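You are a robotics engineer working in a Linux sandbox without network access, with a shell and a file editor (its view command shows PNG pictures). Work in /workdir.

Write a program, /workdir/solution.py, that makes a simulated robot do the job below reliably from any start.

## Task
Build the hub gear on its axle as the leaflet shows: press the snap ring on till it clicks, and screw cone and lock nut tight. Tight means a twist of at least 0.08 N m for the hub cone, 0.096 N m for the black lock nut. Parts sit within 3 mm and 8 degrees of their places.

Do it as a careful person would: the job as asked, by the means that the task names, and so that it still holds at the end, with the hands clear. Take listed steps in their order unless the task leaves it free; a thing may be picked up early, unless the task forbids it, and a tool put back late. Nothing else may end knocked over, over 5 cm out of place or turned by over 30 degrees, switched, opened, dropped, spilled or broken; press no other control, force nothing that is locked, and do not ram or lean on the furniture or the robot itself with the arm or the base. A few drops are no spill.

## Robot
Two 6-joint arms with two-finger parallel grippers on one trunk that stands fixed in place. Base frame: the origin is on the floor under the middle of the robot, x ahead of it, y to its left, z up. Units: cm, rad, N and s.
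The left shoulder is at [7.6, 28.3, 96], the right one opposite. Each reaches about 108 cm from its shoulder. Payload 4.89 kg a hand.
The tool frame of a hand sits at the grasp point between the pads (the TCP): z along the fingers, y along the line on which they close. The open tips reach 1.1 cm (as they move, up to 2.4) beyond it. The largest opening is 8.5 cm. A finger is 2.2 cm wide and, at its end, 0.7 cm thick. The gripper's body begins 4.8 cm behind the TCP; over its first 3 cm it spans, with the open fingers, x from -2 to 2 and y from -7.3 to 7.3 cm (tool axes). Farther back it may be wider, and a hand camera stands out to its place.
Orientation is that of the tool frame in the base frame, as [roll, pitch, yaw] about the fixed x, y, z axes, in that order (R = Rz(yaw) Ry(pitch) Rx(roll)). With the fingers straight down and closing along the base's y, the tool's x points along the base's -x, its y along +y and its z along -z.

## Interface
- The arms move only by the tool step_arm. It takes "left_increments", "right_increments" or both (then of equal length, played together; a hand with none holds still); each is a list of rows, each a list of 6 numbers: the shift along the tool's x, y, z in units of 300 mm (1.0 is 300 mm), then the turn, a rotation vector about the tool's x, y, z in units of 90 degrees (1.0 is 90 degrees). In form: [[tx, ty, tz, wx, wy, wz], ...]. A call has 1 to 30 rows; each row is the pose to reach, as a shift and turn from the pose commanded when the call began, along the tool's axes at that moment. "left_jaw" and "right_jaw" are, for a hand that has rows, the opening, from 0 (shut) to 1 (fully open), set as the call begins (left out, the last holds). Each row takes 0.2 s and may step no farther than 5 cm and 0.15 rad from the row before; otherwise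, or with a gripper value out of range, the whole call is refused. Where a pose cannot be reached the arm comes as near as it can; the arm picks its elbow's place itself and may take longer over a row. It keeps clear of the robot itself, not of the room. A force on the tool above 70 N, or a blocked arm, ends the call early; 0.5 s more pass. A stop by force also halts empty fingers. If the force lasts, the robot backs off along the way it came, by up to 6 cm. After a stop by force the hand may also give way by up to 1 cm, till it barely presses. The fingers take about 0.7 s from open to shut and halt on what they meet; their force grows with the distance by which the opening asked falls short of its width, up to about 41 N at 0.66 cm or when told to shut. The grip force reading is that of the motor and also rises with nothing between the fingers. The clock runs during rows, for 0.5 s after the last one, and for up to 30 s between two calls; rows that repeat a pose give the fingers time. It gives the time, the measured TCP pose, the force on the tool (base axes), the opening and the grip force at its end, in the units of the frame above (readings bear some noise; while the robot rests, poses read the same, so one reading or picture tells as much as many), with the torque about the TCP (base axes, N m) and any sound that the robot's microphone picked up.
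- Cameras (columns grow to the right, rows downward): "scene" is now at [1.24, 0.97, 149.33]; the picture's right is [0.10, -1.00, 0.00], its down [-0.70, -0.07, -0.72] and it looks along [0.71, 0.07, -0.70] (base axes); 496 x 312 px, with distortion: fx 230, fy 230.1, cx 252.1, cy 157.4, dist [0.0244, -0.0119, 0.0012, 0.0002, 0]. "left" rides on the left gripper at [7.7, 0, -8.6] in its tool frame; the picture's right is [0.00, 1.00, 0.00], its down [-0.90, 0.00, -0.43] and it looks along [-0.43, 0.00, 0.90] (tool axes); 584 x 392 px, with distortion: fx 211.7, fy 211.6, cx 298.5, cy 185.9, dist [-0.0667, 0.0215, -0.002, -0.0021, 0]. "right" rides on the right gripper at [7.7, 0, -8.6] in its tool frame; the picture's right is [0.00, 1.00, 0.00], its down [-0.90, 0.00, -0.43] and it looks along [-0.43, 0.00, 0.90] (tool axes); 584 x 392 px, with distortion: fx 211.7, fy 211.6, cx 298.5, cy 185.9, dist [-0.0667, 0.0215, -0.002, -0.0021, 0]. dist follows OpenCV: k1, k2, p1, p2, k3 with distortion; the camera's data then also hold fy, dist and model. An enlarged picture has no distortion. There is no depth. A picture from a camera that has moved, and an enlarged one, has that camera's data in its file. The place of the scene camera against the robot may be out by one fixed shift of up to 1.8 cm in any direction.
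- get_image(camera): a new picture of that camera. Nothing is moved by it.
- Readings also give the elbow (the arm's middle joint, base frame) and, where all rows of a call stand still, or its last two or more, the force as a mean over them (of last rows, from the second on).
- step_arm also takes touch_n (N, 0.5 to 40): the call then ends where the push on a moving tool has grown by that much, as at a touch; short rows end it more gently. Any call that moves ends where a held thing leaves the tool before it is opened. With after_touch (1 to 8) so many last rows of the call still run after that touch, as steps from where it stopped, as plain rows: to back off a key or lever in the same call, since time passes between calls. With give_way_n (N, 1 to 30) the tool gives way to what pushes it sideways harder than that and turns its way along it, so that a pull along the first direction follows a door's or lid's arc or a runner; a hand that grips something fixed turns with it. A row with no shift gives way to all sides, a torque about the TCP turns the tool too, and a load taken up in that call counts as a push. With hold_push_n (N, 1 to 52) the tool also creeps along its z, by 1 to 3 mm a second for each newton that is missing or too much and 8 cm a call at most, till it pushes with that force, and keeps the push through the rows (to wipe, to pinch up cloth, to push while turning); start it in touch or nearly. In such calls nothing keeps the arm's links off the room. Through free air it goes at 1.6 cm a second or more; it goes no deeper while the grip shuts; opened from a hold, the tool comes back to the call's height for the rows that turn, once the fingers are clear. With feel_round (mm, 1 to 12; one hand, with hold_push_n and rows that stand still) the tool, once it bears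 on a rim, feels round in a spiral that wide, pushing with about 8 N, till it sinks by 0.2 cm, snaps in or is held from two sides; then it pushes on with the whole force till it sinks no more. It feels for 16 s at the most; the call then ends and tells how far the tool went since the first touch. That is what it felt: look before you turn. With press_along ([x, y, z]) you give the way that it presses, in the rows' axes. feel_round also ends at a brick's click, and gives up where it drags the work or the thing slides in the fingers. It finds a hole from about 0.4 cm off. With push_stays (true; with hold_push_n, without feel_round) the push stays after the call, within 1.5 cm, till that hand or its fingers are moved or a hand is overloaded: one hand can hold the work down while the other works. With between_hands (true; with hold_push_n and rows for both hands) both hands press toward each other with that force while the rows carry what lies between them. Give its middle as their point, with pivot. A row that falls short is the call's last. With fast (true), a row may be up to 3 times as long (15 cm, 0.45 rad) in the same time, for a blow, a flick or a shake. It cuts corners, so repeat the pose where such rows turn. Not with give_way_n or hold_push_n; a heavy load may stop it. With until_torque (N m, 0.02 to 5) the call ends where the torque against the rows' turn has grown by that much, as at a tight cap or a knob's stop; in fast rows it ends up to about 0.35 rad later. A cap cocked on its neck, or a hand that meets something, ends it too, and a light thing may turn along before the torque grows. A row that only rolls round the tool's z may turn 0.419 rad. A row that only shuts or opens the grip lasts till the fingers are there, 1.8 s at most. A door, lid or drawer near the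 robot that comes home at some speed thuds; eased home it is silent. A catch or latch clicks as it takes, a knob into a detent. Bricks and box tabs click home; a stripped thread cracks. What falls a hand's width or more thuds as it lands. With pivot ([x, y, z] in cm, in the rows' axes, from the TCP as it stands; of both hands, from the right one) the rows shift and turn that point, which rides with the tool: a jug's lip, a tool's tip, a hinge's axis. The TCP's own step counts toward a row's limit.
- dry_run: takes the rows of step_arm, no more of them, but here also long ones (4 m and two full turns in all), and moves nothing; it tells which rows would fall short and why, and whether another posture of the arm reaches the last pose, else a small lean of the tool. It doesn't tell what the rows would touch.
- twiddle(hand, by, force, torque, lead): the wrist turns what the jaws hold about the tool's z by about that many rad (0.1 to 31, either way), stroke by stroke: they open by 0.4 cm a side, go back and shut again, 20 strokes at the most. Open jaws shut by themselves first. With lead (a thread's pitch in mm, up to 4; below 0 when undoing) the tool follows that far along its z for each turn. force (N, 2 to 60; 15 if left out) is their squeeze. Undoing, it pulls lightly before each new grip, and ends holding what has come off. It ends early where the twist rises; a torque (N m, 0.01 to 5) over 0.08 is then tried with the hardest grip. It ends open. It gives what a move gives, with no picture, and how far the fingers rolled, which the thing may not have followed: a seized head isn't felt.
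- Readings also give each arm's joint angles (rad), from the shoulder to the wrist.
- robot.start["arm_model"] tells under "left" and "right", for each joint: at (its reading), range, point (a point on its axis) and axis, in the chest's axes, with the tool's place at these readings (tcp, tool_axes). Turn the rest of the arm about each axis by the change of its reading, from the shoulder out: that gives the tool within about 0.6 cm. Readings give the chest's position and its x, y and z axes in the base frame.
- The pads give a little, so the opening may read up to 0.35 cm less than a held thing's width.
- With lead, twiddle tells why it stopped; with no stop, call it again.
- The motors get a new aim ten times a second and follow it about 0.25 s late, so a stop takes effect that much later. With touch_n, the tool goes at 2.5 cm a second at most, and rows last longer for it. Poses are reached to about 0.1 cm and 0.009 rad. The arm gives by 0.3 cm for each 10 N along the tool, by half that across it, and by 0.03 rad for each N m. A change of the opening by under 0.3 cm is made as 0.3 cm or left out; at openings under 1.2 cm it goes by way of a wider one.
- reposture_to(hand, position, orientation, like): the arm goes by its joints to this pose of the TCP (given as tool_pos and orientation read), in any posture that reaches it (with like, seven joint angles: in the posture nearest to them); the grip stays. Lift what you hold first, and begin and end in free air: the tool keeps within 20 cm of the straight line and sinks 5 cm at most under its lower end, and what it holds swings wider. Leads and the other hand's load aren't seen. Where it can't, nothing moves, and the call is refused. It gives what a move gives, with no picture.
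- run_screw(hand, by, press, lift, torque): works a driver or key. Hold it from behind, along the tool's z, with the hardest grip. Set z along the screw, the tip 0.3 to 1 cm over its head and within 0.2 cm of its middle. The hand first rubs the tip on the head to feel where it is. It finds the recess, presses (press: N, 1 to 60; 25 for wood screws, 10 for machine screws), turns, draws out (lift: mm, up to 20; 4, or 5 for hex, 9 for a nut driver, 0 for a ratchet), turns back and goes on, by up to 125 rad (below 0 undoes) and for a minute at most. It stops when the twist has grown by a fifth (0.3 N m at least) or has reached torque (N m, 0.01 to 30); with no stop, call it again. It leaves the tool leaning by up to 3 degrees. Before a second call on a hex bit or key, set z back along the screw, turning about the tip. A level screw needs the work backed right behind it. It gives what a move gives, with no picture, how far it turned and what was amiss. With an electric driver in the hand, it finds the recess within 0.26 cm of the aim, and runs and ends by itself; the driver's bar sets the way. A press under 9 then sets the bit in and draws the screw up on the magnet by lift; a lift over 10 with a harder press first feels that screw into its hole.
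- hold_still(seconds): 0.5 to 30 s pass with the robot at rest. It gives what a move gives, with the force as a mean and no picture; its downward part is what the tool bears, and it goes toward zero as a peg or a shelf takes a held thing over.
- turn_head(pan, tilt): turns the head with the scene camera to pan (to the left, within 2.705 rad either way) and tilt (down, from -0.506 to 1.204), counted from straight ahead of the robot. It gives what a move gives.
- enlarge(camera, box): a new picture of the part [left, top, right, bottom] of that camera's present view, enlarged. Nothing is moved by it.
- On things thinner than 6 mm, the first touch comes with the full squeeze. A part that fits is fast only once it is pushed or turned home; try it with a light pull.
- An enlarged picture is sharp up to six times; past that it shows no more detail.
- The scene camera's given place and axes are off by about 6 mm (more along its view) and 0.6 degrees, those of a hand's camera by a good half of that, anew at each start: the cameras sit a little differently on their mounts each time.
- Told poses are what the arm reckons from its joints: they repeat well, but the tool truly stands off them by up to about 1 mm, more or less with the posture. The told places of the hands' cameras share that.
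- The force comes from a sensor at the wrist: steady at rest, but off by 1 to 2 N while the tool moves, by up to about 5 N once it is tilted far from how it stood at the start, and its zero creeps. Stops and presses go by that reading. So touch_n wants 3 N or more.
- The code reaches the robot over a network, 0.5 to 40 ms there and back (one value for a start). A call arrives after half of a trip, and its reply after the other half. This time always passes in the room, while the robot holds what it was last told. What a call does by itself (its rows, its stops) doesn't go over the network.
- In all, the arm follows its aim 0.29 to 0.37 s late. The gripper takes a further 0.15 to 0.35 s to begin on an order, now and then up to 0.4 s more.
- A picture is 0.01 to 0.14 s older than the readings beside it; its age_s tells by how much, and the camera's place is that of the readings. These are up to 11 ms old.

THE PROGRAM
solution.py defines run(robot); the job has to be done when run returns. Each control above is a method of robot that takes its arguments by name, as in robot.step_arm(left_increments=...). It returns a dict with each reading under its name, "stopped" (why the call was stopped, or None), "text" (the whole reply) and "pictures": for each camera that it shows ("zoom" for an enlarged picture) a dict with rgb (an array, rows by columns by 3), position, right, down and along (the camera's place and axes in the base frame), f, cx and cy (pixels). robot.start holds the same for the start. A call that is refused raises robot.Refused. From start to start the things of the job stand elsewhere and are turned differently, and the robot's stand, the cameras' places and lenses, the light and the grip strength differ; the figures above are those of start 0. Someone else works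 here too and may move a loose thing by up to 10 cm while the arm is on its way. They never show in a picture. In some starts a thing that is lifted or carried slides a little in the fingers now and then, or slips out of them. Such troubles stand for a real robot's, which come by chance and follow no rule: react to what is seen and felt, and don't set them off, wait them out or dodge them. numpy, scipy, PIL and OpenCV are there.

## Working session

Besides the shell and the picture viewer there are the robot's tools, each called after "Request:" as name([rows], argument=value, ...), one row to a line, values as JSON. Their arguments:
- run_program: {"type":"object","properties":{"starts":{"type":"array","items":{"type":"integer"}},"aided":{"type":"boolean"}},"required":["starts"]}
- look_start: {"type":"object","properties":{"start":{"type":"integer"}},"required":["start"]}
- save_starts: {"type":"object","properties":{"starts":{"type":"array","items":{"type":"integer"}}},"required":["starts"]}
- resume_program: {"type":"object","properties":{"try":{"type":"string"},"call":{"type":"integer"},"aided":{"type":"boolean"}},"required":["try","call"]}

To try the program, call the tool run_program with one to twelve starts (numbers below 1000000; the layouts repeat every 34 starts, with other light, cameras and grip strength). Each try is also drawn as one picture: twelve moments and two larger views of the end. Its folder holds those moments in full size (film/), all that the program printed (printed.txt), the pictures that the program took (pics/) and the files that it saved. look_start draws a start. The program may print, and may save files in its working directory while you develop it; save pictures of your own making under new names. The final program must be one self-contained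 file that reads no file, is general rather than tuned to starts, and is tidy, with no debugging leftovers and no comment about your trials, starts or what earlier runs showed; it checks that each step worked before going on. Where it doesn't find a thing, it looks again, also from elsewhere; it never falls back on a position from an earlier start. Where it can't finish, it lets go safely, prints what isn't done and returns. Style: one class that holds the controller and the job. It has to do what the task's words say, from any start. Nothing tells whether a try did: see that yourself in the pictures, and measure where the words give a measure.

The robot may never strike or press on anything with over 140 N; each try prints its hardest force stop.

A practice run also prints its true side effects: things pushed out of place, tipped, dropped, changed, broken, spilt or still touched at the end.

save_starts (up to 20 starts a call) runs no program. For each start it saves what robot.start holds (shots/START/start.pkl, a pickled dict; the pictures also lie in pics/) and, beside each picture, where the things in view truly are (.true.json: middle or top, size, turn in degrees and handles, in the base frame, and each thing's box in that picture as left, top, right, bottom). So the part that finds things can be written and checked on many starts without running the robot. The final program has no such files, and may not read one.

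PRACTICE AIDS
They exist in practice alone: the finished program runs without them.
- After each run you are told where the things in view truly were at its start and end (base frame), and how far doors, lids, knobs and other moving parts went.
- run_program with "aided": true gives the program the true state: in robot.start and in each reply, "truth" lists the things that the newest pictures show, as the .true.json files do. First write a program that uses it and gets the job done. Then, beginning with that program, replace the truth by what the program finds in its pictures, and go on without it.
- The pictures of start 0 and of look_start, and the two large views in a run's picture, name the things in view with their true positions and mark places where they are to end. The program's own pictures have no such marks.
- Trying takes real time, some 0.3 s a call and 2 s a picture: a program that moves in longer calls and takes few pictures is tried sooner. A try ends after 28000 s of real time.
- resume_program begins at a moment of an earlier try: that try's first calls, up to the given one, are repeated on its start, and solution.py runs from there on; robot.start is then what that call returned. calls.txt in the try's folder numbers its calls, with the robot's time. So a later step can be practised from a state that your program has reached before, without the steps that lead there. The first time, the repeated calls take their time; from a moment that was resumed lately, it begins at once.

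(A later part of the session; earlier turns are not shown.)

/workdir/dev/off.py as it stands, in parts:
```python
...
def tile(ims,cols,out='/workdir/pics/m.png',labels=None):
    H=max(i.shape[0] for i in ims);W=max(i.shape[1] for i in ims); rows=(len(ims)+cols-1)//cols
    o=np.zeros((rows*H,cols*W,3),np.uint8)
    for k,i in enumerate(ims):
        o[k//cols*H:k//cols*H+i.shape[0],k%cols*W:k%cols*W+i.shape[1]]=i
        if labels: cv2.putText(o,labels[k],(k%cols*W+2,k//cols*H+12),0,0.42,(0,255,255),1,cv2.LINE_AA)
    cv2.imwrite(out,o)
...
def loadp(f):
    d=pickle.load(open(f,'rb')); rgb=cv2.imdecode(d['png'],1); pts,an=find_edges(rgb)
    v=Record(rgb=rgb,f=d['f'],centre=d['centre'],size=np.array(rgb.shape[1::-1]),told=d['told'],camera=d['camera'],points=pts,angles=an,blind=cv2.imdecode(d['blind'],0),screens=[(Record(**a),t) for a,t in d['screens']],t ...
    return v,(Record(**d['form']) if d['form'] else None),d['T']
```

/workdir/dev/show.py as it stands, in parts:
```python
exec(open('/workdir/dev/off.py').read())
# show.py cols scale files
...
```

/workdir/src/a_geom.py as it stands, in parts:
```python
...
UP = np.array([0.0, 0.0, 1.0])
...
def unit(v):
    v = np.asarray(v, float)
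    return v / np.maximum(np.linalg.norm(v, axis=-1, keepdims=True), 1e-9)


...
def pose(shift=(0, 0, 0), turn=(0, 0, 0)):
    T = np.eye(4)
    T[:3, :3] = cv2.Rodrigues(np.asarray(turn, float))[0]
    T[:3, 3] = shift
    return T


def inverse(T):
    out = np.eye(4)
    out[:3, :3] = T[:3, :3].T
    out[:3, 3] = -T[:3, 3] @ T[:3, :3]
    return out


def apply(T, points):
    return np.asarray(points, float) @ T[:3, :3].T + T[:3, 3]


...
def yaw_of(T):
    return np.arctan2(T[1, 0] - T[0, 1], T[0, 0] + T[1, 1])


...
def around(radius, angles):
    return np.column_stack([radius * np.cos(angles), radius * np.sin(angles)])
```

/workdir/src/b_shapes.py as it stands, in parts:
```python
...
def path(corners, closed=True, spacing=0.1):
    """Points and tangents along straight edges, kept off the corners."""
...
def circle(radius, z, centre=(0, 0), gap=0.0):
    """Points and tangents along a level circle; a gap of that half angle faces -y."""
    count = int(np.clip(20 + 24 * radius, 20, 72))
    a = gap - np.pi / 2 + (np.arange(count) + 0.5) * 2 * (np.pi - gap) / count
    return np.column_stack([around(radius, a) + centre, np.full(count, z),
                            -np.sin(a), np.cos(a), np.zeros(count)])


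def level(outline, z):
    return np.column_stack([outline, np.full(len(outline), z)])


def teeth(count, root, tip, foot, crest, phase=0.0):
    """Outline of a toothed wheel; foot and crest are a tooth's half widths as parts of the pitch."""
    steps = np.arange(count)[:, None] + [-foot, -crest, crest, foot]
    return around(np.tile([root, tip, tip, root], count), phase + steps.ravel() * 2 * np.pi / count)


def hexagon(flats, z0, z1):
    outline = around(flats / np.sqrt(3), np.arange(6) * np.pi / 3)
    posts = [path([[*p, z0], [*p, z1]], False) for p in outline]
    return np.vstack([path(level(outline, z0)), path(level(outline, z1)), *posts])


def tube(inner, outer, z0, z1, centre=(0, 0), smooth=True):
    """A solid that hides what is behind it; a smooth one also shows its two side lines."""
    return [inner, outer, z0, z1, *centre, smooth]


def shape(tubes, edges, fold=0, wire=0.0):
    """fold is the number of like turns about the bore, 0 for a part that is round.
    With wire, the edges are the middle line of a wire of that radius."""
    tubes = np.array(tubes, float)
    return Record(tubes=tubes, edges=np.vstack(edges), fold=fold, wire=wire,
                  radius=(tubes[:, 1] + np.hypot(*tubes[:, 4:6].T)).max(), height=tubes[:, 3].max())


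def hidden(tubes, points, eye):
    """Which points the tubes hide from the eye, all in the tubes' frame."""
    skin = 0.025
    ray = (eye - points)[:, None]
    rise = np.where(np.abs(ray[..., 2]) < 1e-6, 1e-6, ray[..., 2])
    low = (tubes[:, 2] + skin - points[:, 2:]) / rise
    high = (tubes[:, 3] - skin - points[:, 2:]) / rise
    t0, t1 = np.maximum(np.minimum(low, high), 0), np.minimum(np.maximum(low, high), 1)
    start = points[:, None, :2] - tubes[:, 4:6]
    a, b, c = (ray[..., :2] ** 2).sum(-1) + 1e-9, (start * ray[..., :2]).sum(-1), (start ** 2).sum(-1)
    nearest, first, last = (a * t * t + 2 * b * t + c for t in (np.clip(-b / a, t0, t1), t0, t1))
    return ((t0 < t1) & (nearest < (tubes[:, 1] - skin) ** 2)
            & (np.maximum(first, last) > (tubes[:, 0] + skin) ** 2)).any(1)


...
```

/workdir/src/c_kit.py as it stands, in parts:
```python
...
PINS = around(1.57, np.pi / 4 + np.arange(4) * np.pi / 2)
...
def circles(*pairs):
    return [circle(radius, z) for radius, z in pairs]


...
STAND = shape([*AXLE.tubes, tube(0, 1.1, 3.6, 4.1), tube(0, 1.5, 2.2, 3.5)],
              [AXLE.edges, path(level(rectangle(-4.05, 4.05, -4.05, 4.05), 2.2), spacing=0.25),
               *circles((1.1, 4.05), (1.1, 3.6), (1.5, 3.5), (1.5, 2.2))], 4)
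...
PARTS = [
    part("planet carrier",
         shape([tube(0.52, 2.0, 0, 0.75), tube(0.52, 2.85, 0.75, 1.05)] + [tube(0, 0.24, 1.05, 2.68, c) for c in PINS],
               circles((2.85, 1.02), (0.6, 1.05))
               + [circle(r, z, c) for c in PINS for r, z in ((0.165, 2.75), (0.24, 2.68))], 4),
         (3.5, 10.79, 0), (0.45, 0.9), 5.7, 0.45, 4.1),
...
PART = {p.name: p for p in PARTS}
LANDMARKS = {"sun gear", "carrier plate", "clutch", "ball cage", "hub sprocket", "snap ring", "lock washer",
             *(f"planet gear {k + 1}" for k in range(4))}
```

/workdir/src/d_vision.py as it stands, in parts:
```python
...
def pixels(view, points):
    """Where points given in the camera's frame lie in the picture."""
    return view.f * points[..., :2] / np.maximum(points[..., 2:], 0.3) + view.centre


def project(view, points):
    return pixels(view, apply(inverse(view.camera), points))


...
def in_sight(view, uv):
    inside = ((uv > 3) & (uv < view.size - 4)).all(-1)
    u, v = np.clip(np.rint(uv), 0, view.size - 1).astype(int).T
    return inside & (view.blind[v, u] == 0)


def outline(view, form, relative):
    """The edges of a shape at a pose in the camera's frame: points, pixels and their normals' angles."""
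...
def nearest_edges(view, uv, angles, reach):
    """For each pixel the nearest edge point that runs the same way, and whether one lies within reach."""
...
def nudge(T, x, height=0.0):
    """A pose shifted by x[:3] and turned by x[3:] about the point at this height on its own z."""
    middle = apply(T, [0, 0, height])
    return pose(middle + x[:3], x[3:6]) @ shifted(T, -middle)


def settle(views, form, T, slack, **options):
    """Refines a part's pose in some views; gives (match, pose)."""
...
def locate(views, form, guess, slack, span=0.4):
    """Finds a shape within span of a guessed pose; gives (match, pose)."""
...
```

View /workdir/pics/m.png

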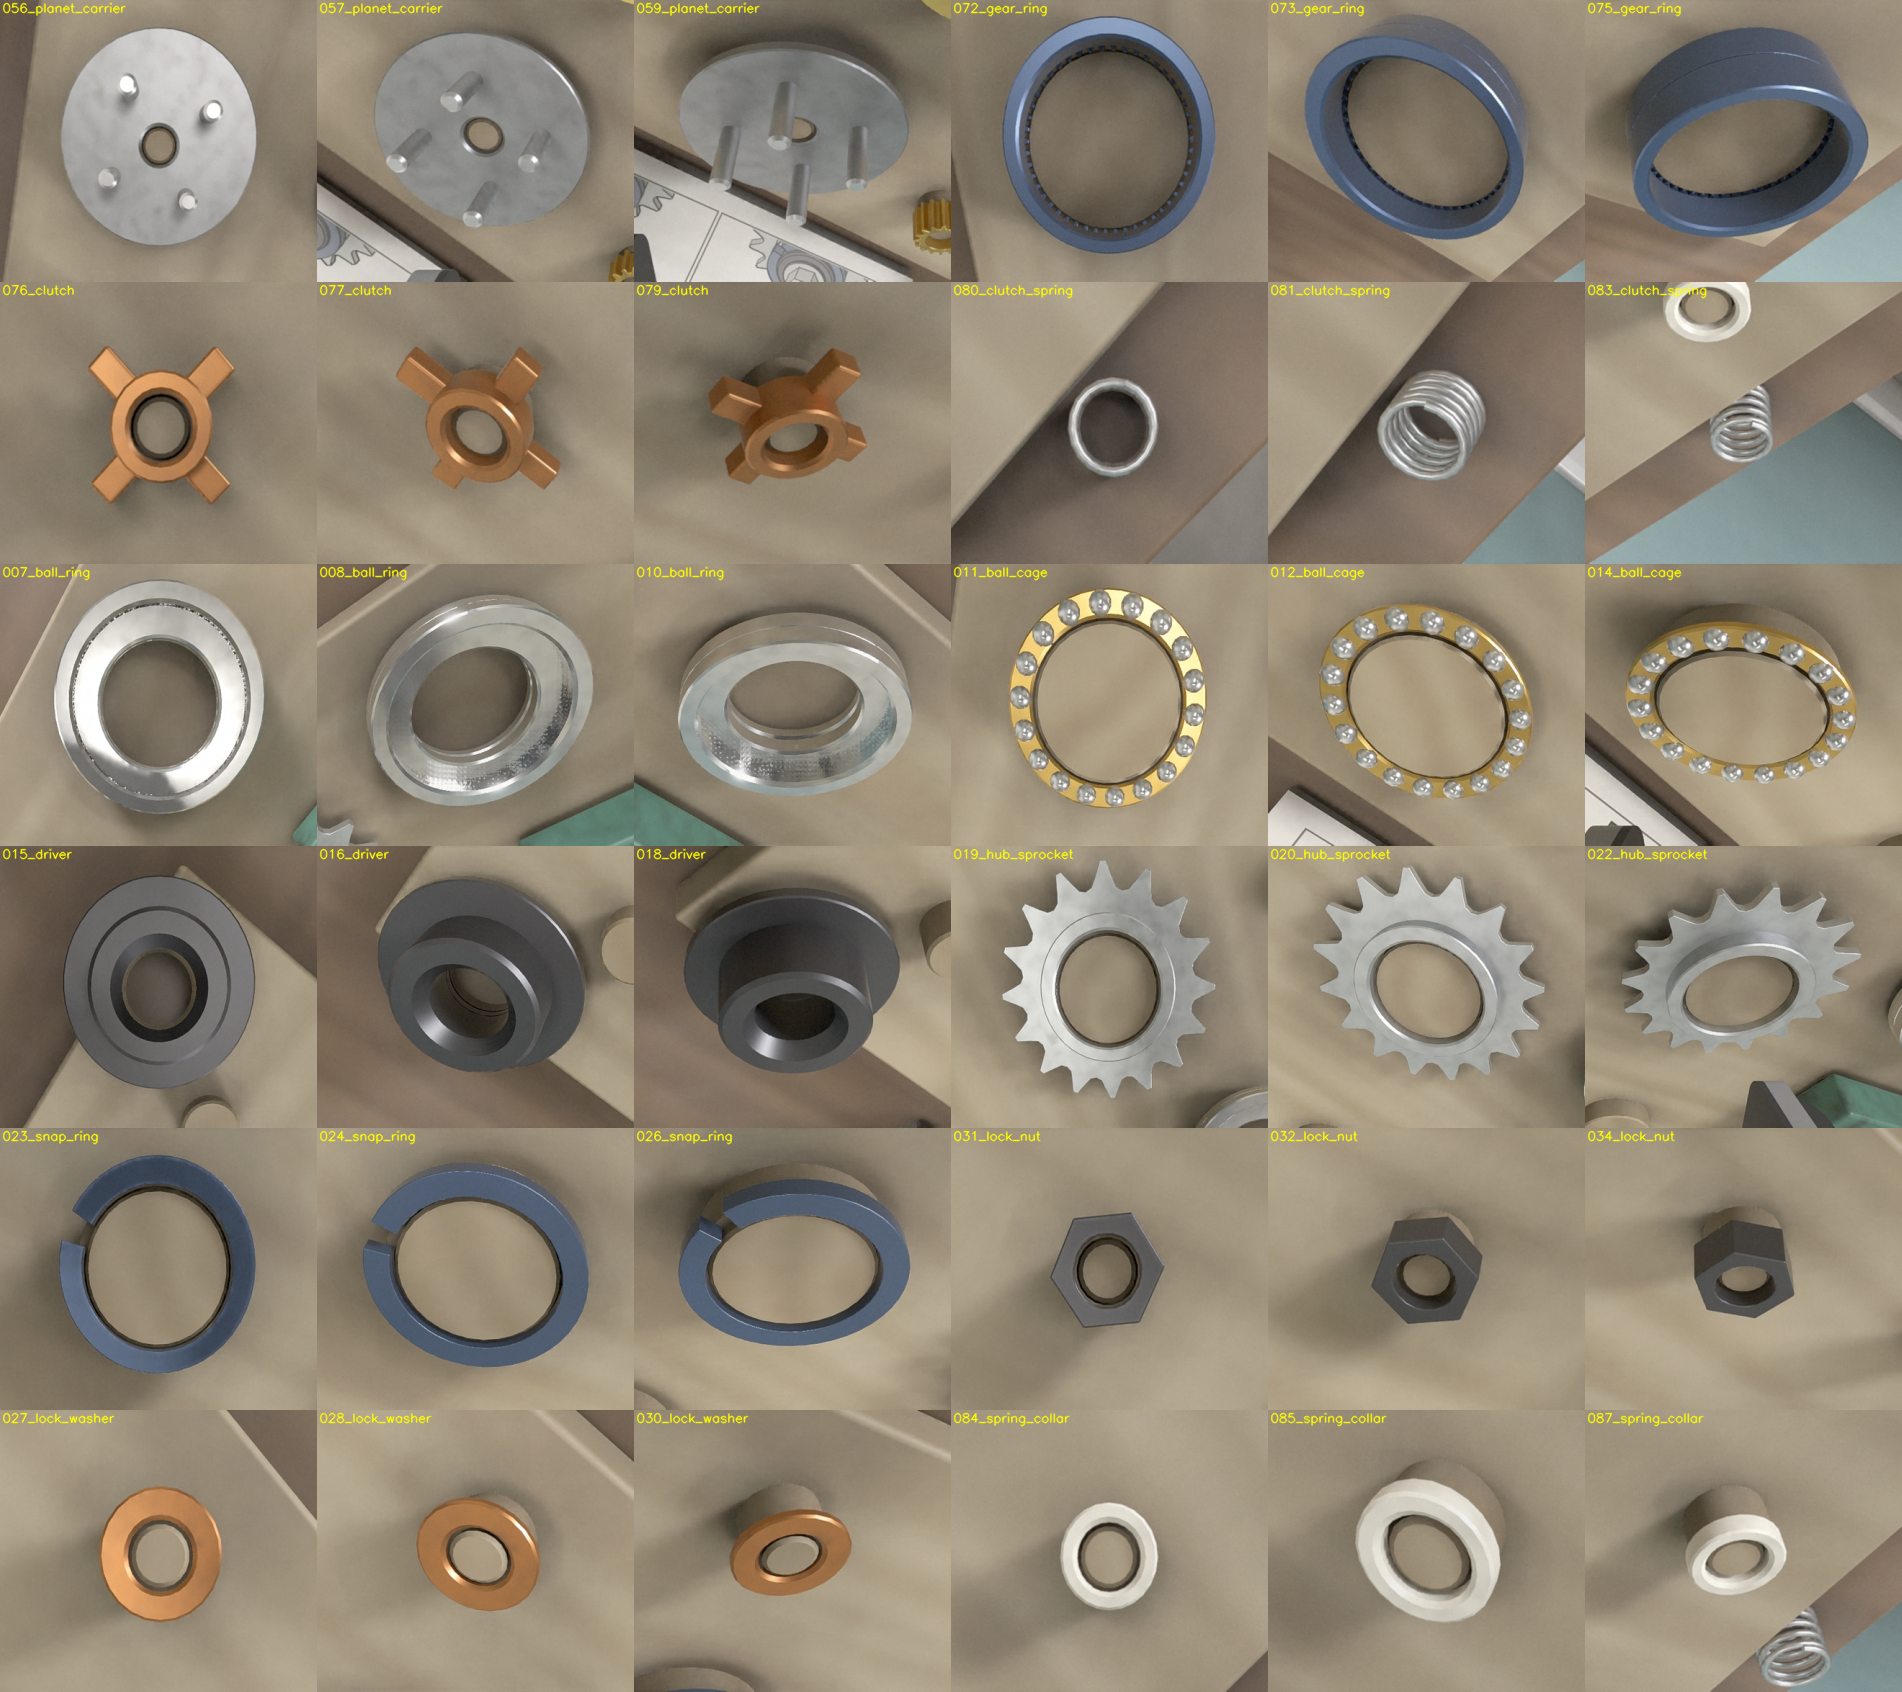

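```bash
cd /workdir && sed -i 's/skin = 0.025/skin = 0.04/' src/b_shapes.py && cat > dev/g11.py <<'E'
exec(open('/workdir/dev/off.py').read())
st=eval(open('/workdir/data/geo11/state_213.txt').read())
ALL=[loadp(f) for f in sorted(glob.glob('/workdir/data/geo11/*.pkl'))]
BOARD={}
def recal(verbose=True):
  for h,items in (('right',[a for a in ALL if int(a[0].name[:3])<47]),('left',[a for a in ALL if int(a[0].name[:3])>=47])):
    B0=items[0][0].meta['board']; seen=[]
    for k,(v,form,T) in enumerate(items):
        for p in PARTS:
            if p.name in LANDMARKS and in_sight(v,project(v,apply(B0@p.home,[[0,0,.5]])))[0]:
                m,F=locate([v],p.form,B0@p.home,[.3,.3,.2,0,0,0],.4)
                if m>.5: seen.append((k,apply(p.home,UP*p.form.height),project(v,apply(F,UP*p.form.height))))
    def misses(x):
        B=nudge(B0,[*x[6:9],0,0,x[9]]); o=[]
        for k,P,uv in seen:
            v=items[k][0]; q=apply(inverse(v.told@pose(x[:3],x[3:6]))@B,P); o.append((pixels(v,q)+x[10:12]-uv)*q[2]/v.f/.02)
        return np.r_[np.ravel(o),x[10:12]/FREE]
    for FREE in (3,1e-3):
        r=least_squares(misses,np.zeros(12),loss='soft_l1'); x=r.x
        if verbose: print(h,x,len(seen),r.fun.std()*.02)
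    BOARD[h]=nudge(B0,[*x[6:9],0,0,x[9]])
    if verbose: print(BOARD[h][:3,3],yaw_of(BOARD[h]))
    for v,_,_ in items: v.camera=v.told@pose(x[:3],x[3:6]); v.board=BOARD[h]
def views_of(n): return [a for a in ALL if a[0].name[4:]==n.replace(' ','_')]
E
cat > dev/t.py <<'E'
exec(open('dev/g11.py').read())
recal()
for p in PARTS:
    it=views_of(p.name)
    if not it: continue
    V=[a[0] for a in it]; m,F=locate(V,p.form,it[0][2],[.3,.3,.3,0,0,.1*bool(p.form.fold)])
    R=inverse(V[0].board)@F
    print(p.name,round(m,2),R[:3,3],R[:3,3]-p.home[:3,3],round(np.degrees(yaw_of(R)),1))
    print('     ',*[(lambda r:(round(float(r[0]),2),(r[1]-F)[:3,3].round(2).tolist()))(settle([v],p.form,F,[.3,.3,.3,0,0,0])) for v in V])
for h,sl in (('r',slice(0,12)),('l',slice(12,24))):
    V=[a[0] for a in views_of('stand')[sl]]
    for k in range(3):
        m,F=settle(V[k::3],STAND,V[0].board,[.3,.3,.3,0,0,0]); print(h,k,m,(inverse(V[0].board)@F)[:3,3])
E
python3 dev/t.py
```

```text
right [-0.274  0.207 -0.424 -0.005 -0.001  0.001  0.035 -0.019  0.04  -0.002 -1.049 -0.757] 37 0.015069401122171477
right [-0.288  0.204 -0.43  -0.007  0.001  0.002  0.05  -0.016  0.042 -0.002 -0.    -0.   ] 37 0.01736827661107604
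[76.601 -7.355 75.236] -0.08806932575719177
left [-0.167 -0.296  0.696 -0.006 -0.     0.003  0.08   0.019  0.072  0.005 -0.873 -0.263] 38 0.015447233143119993
left [-0.179 -0.296  0.688 -0.006  0.002  0.003  0.08   0.02   0.081  0.005 -0.    -0.   ] 38 0.016349525878203257
[76.692 -7.368 75.214] -0.08858161124711007
planet carrier 0.51 [ 3.497 10.798  0.016] [-0.003  0.008  0.016] -0.0
      (0.56, [0.0, -0.0, 0.01]) (0.55, [-0.07, -0.01, 0.11]) (0.59, [-0.02, 0.03, 0.04]) (0.54, [-0.19, -0.11, 0.14])
sun gear 0.77 [ 4.202 17.1    0.381] [ 0.002  0.    -0.019] -0.1
      (0.81, [-0.0, -0.0, 0.0]) (0.95, [-0.1, -0.01, 0.18]) (0.93, [-0.07, 0.13, 0.21]) (0.9, [-0.15, -0.14, 0.17])
planet gear 3 0.7 [-10.217  18.12    0.412] [-0.007 -0.     0.012] 0.0
      (1.0, [0.0, 0.01, 0.25]) (0.98, [-0.12, 0.01, 0.19]) (1.0, [-0.06, 0.09, 0.16]) (0.99, [-0.15, -0.16, 0.16])
carrier plate 0.79 [-3.812 10.105  0.805] [0.008 0.015 0.005] -0.0
      (0.82, [0.01, 0.0, 0.01]) (0.9, [-0.04, 0.0, 0.03]) (0.87, [-0.02, 0.01, 0.03]) (0.88, [-0.05, -0.05, 0.07])
gear ring 0.77 [ 2.8   26.112  0.013] [-0.04   0.002  0.013] 0.1
      (0.94, [0.01, 0.01, -0.01]) (0.89, [0.01, -0.02, 0.0]) (0.88, [-0.03, 0.01, 0.0]) (0.86, [-0.04, -0.04, 0.04])
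clutch 0.78 [-3.215 17.415  0.606] [-0.005  0.015  0.006] -0.1
      (0.83, [-0.0, -0.01, -0.07]) (0.88, [0.02, 0.0, 0.0]) (0.71, [-0.0, 0.0, 0.0]) (0.85, [-0.02, -0.01, 0.02])
clutch spring 0.47 [-4.703 32.503 -1.225] [ 0.197  9.603 -1.425] 118.6
      (0.6, [0.0, -0.0, 0.02]) (0.52, [0.02, -0.0, -0.02]) (0.43, [0.0, -0.01, -0.02]) (0.37, [0.02, 0.04, -0.05])
spring collar 0.61 [-7.507 28.431  0.835] [-0.007  0.021  0.035] 0.1
      (0.82, [0.0, 0.01, -0.01]) (0.89, [-0.0, -0.03, 0.03]) (0.88, [-0.02, 0.02, 0.03]) (0.88, [-0.03, -0.06, 0.07])
ball ring 0.63 [-9.923 -3.499  0.012] [-13.093   6.911   0.012] -94.0
      (0.71, [0.01, -0.0, 0.06]) (0.78, [-0.04, 0.0, 0.07]) (0.75, [0.0, 0.05, 0.06]) (0.58, [-0.09, -0.06, 0.09])
ball cage 0.51 [  3.456 -19.217   0.788] [ 0.006 -0.007 -0.012] 0.0
      (0.56, [-0.01, 0.0, -0.05]) (0.56, [-0.04, 0.0, 0.1]) (0.6, [-0.01, 0.05, 0.12]) (0.49, [-0.01, -0.02, 0.02])
driver 0.78 [  6.446 -29.719   0.07 ] [ 3.286 -2.149  0.07 ] 12.0
      (0.97, [0.0, -0.0, -0.02]) (0.83, [0.02, 0.04, -0.04]) (0.84, [0.0, -0.02, -0.03]) (0.9, [0.04, 0.04, -0.04])
hub sprocket 0.72 [ -7.024 -11.592   0.478] [ 0.006 -0.002 -0.022] -0.0
      (0.86, [0.01, 0.01, -0.06]) (0.74, [0.03, -0.0, -0.07]) (0.7, [0.04, -0.05, -0.05]) (0.7, [0.02, 0.03, -0.03])
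snap ring 0.82 [ -5.233 -20.888   0.784] [-0.003  0.002 -0.016] 0.1
      (0.78, [-0.01, 0.01, -0.15]) (0.96, [0.0, -0.0, 0.02]) (0.94, [-0.0, 0.02, 0.03]) (0.94, [-0.02, 0.0, -0.0])
lock washer 0.8 [-11.443 -22.883   0.916] [0.017 0.007 0.016] 0.1
      (0.98, [-0.0, -0.0, 0.06]) (0.9, [-0.04, 0.01, 0.03]) (0.85, [-0.01, 0.04, 0.07]) (0.92, [-0.04, -0.04, 0.05])
lock nut 0.76 [-10.443 -28.585   0.507] [ 0.017 -0.025  0.007] 0.1
      (0.95, [0.01, 0.0, 0.11]) (0.89, [0.05, 0.0, -0.08]) (0.89, [0.02, -0.05, -0.09]) (0.88, [0.04, 0.09, -0.11])
r 0 0.5866807610993657 [-0.015  0.002  0.026]
r 1 0.5778191985088537 [-0.024  0.008 -0.006]
r 2 0.7440993788819876 [-0.005 -0.001  0.038]
l 0 0.5765864332603938 [-0.003  0.02   0.066]
l 1 0.555763823805061 [-0.017  0.019  0.031]
l 2 0.7 [-0.     0.01   0.048]
```

```bash
cd /workdir && cat > dev/tune.py <<'E'
exec(open('dev/g11.py').read())
for v,_,_ in ALL: v.centre=v.centre-.5
recal(False)
def soft(V,Ts,form):
    s=n=0
    for v,T in zip(V,Ts):
        _,uv,an=outline(v,form,inverse(v.camera)@T)
        if not len(uv): continue
        e,ok=nearest_edges(v,uv,an,3); d=((e-uv)*around(1,an)).sum(1)
        s+=(ok*np.exp(-d**2/1.2)).sum(); n+=len(uv)
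    return s/max(n,30)
def poses(name,form):
    it=views_of(name); V=[a[0] for a in it]
    m,F=locate(V,form,it[0][2],[.3,.3,.02,0,0,.1*bool(form.fold)])
    return V,[settle([v],form,F,[.03,.03,.002,0,0,0],reaches=(3,2,2,1.5))[1] for v in V]
def tune(name,build,x,free=None):
    x=np.array(x,float)
    for step in (.02,.01,.005):
        V,Ts=poses(name,build(*x)); best=soft(V,Ts,build(*x))
        for _ in range(4):
            for i in (free or range(len(x))):
                for d in (step,-step):
                    y=x.copy(); y[i]+=d; s=soft(V,Ts,build(*y))
                    if s>best: best,x=s,y
    print(name,x,round(best,3)); return x
def rzmap(name,form,marks,rr=None,zz=None,centre=(0,0),VT=None):
    V,Ts=VT or poses(name,form)
    rs=np.arange(*(rr or (max(form.tubes[:,0].min()-.2,.1),form.radius+.15)),.0125); zs=np.arange(*(zz or (-.15,form.height+.15)),.0125); im=np.zeros((len(zs),len(rs),3)); an=np.arange(60)*np.pi/30
    for c,(v,T) in enumerate(zip(V,Ts)):
        for i,z in enumerate(zs):
            p=np.stack([centre[0]+rs[:,None]*np.cos(an),centre[1]+rs[:,None]*np.sin(an),np.full((len(rs),60),z)],-1).reshape(-1,3)
            t=np.tile(np.c_[-np.sin(an),np.cos(an),0*an],(len(rs),1))
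            uv=project(v,apply(T,p)); d=project(v,apply(T,p+.01*t))-uv
            im[i,:,(0,1,1,2)[c%4]]+=nearest_edges(v,uv,np.arctan2(d[:,0],-d[:,1]),1.2)[1].reshape(len(rs),60).mean(1)*(1,.6,.6,1.2)[c%4]*4/len(V)
    k=min(460/len(rs),330/len(zs)); g=cv2.resize((255*np.clip(im*1.5,0,1)**1.5).astype(np.uint8)[::-1,:,::-1],None,fx=k,fy=k); H=g.shape[0]
    U=lambda r:int((r-rs[0]+.006)/.0125*k); W=lambda z:int(H-1-(z-zs[0]+.006)/.0125*k)
    for r in np.arange(np.ceil(rs[0]*5)/5,rs[-1],.2): g[::6,U(r)]=140; cv2.putText(g,'%.1f'%r,(U(r)-10,H-3),0,.36,(255,255,255))
    for z in np.arange(np.ceil(zs[0]*5)/5,zs[-1],.2): g[W(z),::6]=140; cv2.putText(g,'%.1f'%z,(0,W(z)+4),0,.36,(255,255,255))
    for r,z in marks: cv2.circle(g,(U(r),W(z)),4,(255,0,255),1)
    return g
def marks_of(form):
    e=form.edges; r=np.hypot(e[:,0],e[:,1]).round(3); u,c=np.unique(np.c_[r,e[:,2].round(3)][np.abs((e[:,:2]*e[:,3:5]).sum(1))<1e-6],axis=0,return_counts=True); return u[c>15]
E
cat > dev/t.py <<'E'
exec(open('dev/tune.py').read())
def gear(bore,root,tip,foot,crest,z): return shape([tube(bore,.76,0,1,smooth=False)],[path(level(teeth(16,root,tip,foot,crest),z),spacing=.08),circle(bore,z)],16)
tune('sun gear',gear,[.53,.695,.88,.28,.125,1]); tune('planet gear 3',gear,[.285,.695,.88,.28,.125,1])
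tune('lock nut',lambda f,h,r:shape([tube(0.47, 0.8, 0, 0.8, smooth=False)], [hexagon(f, 0, h), circle(r, h)], 6),[1.59,.8,.545])
tune('ball cage',lambda a,b,c,d,e,f,g:shape([tube(1.8, 2.35, 0.17, 0.33, smooth=False)],circles((a,b), (c,d)) + [circle(e,f,q)[::2] for q in around(g, np.pi / 2 + np.arange(18) * np.pi / 9)], 18),[2.35,.29,1.81,.28,.225,.34,2.08])
tune('hub sprocket',lambda a,b,c,d,e:shape([tube(1.75, 3.45, 0, 0.3, smooth=False), tube(1.75, 2.22, 0.3, 0.9)],circles((2.22, 0.86), (1.83, 0.9), (1.75, 0.82))+[path(level(teeth(16,a,b,c,d),e), spacing=0.2)], 16),[2.92,3.6,.3,.05,.3])
def spr(r,z0,z1,w,turns):
    a = np.linspace(0, turns * 2 * np.pi, 120); coil = np.column_stack([around(r, a), z0 + (z1-z0) * a / a[-1]])
    return shape([tube(0.54, 0.7, 0, 1.4)], [np.hstack([coil, unit(np.gradient(coil, axis=0))])], 1, wire=w)
tune('clutch spring',spr,[.62,.07,1.33,.07,5])
ims=[];lab=[]
for n in ('planet carrier','carrier plate','gear ring','clutch','spring collar','ball ring','driver','hub sprocket','snap ring','lock washer','lock nut','ball cage'):
    f=PART[n].form; ims.append(rzmap(n,f,marks_of(f),zz=(.5,1.3) if n=='planet carrier' else None,rr=(1.5,2.4) if n=='hub sprocket' else None)); lab.append(n)
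ims.append(rzmap('planet carrier',PART['planet carrier'].form,[(0.165, 2.75), (0.24, 2.68)],rr=(.05,.45),zz=(2.4,3),centre=PINS[0])); lab.append('pin')
V,Ts=poses('stand',STAND)
ims.append(rzmap('',STAND,marks_of(STAND),rr=(.2,.7),zz=(12.5,13.1),VT=(V[0::3],Ts[0::3]))); lab.append('axle')
ims.append(rzmap('',STAND,marks_of(STAND),rr=(.3,1.8),zz=(2,4.4),VT=(V[1::3],Ts[1::3]))); lab.append('stand')
tile(ims,4,labels=lab)
E
time python3 dev/t.py
```

```text
sun gear [0.53  0.695 0.875 0.3   0.125 1.   ] 0.737
planet gear 3 [0.28  0.705 0.88  0.295 0.135 1.   ] 0.896
lock nut [1.6   0.765 0.54 ] 0.733
ball cage [2.37  0.325 1.81  0.295 0.255 0.37  2.09 ] 0.678
hub sprocket [2.905 3.61  0.36  0.05  0.28 ] 0.713
clutch spring [0.62  0.085 1.37  0.07  4.99 ] 0.404
real	0m28.325s
user	0m27.824s
sys	0m1.106s
```

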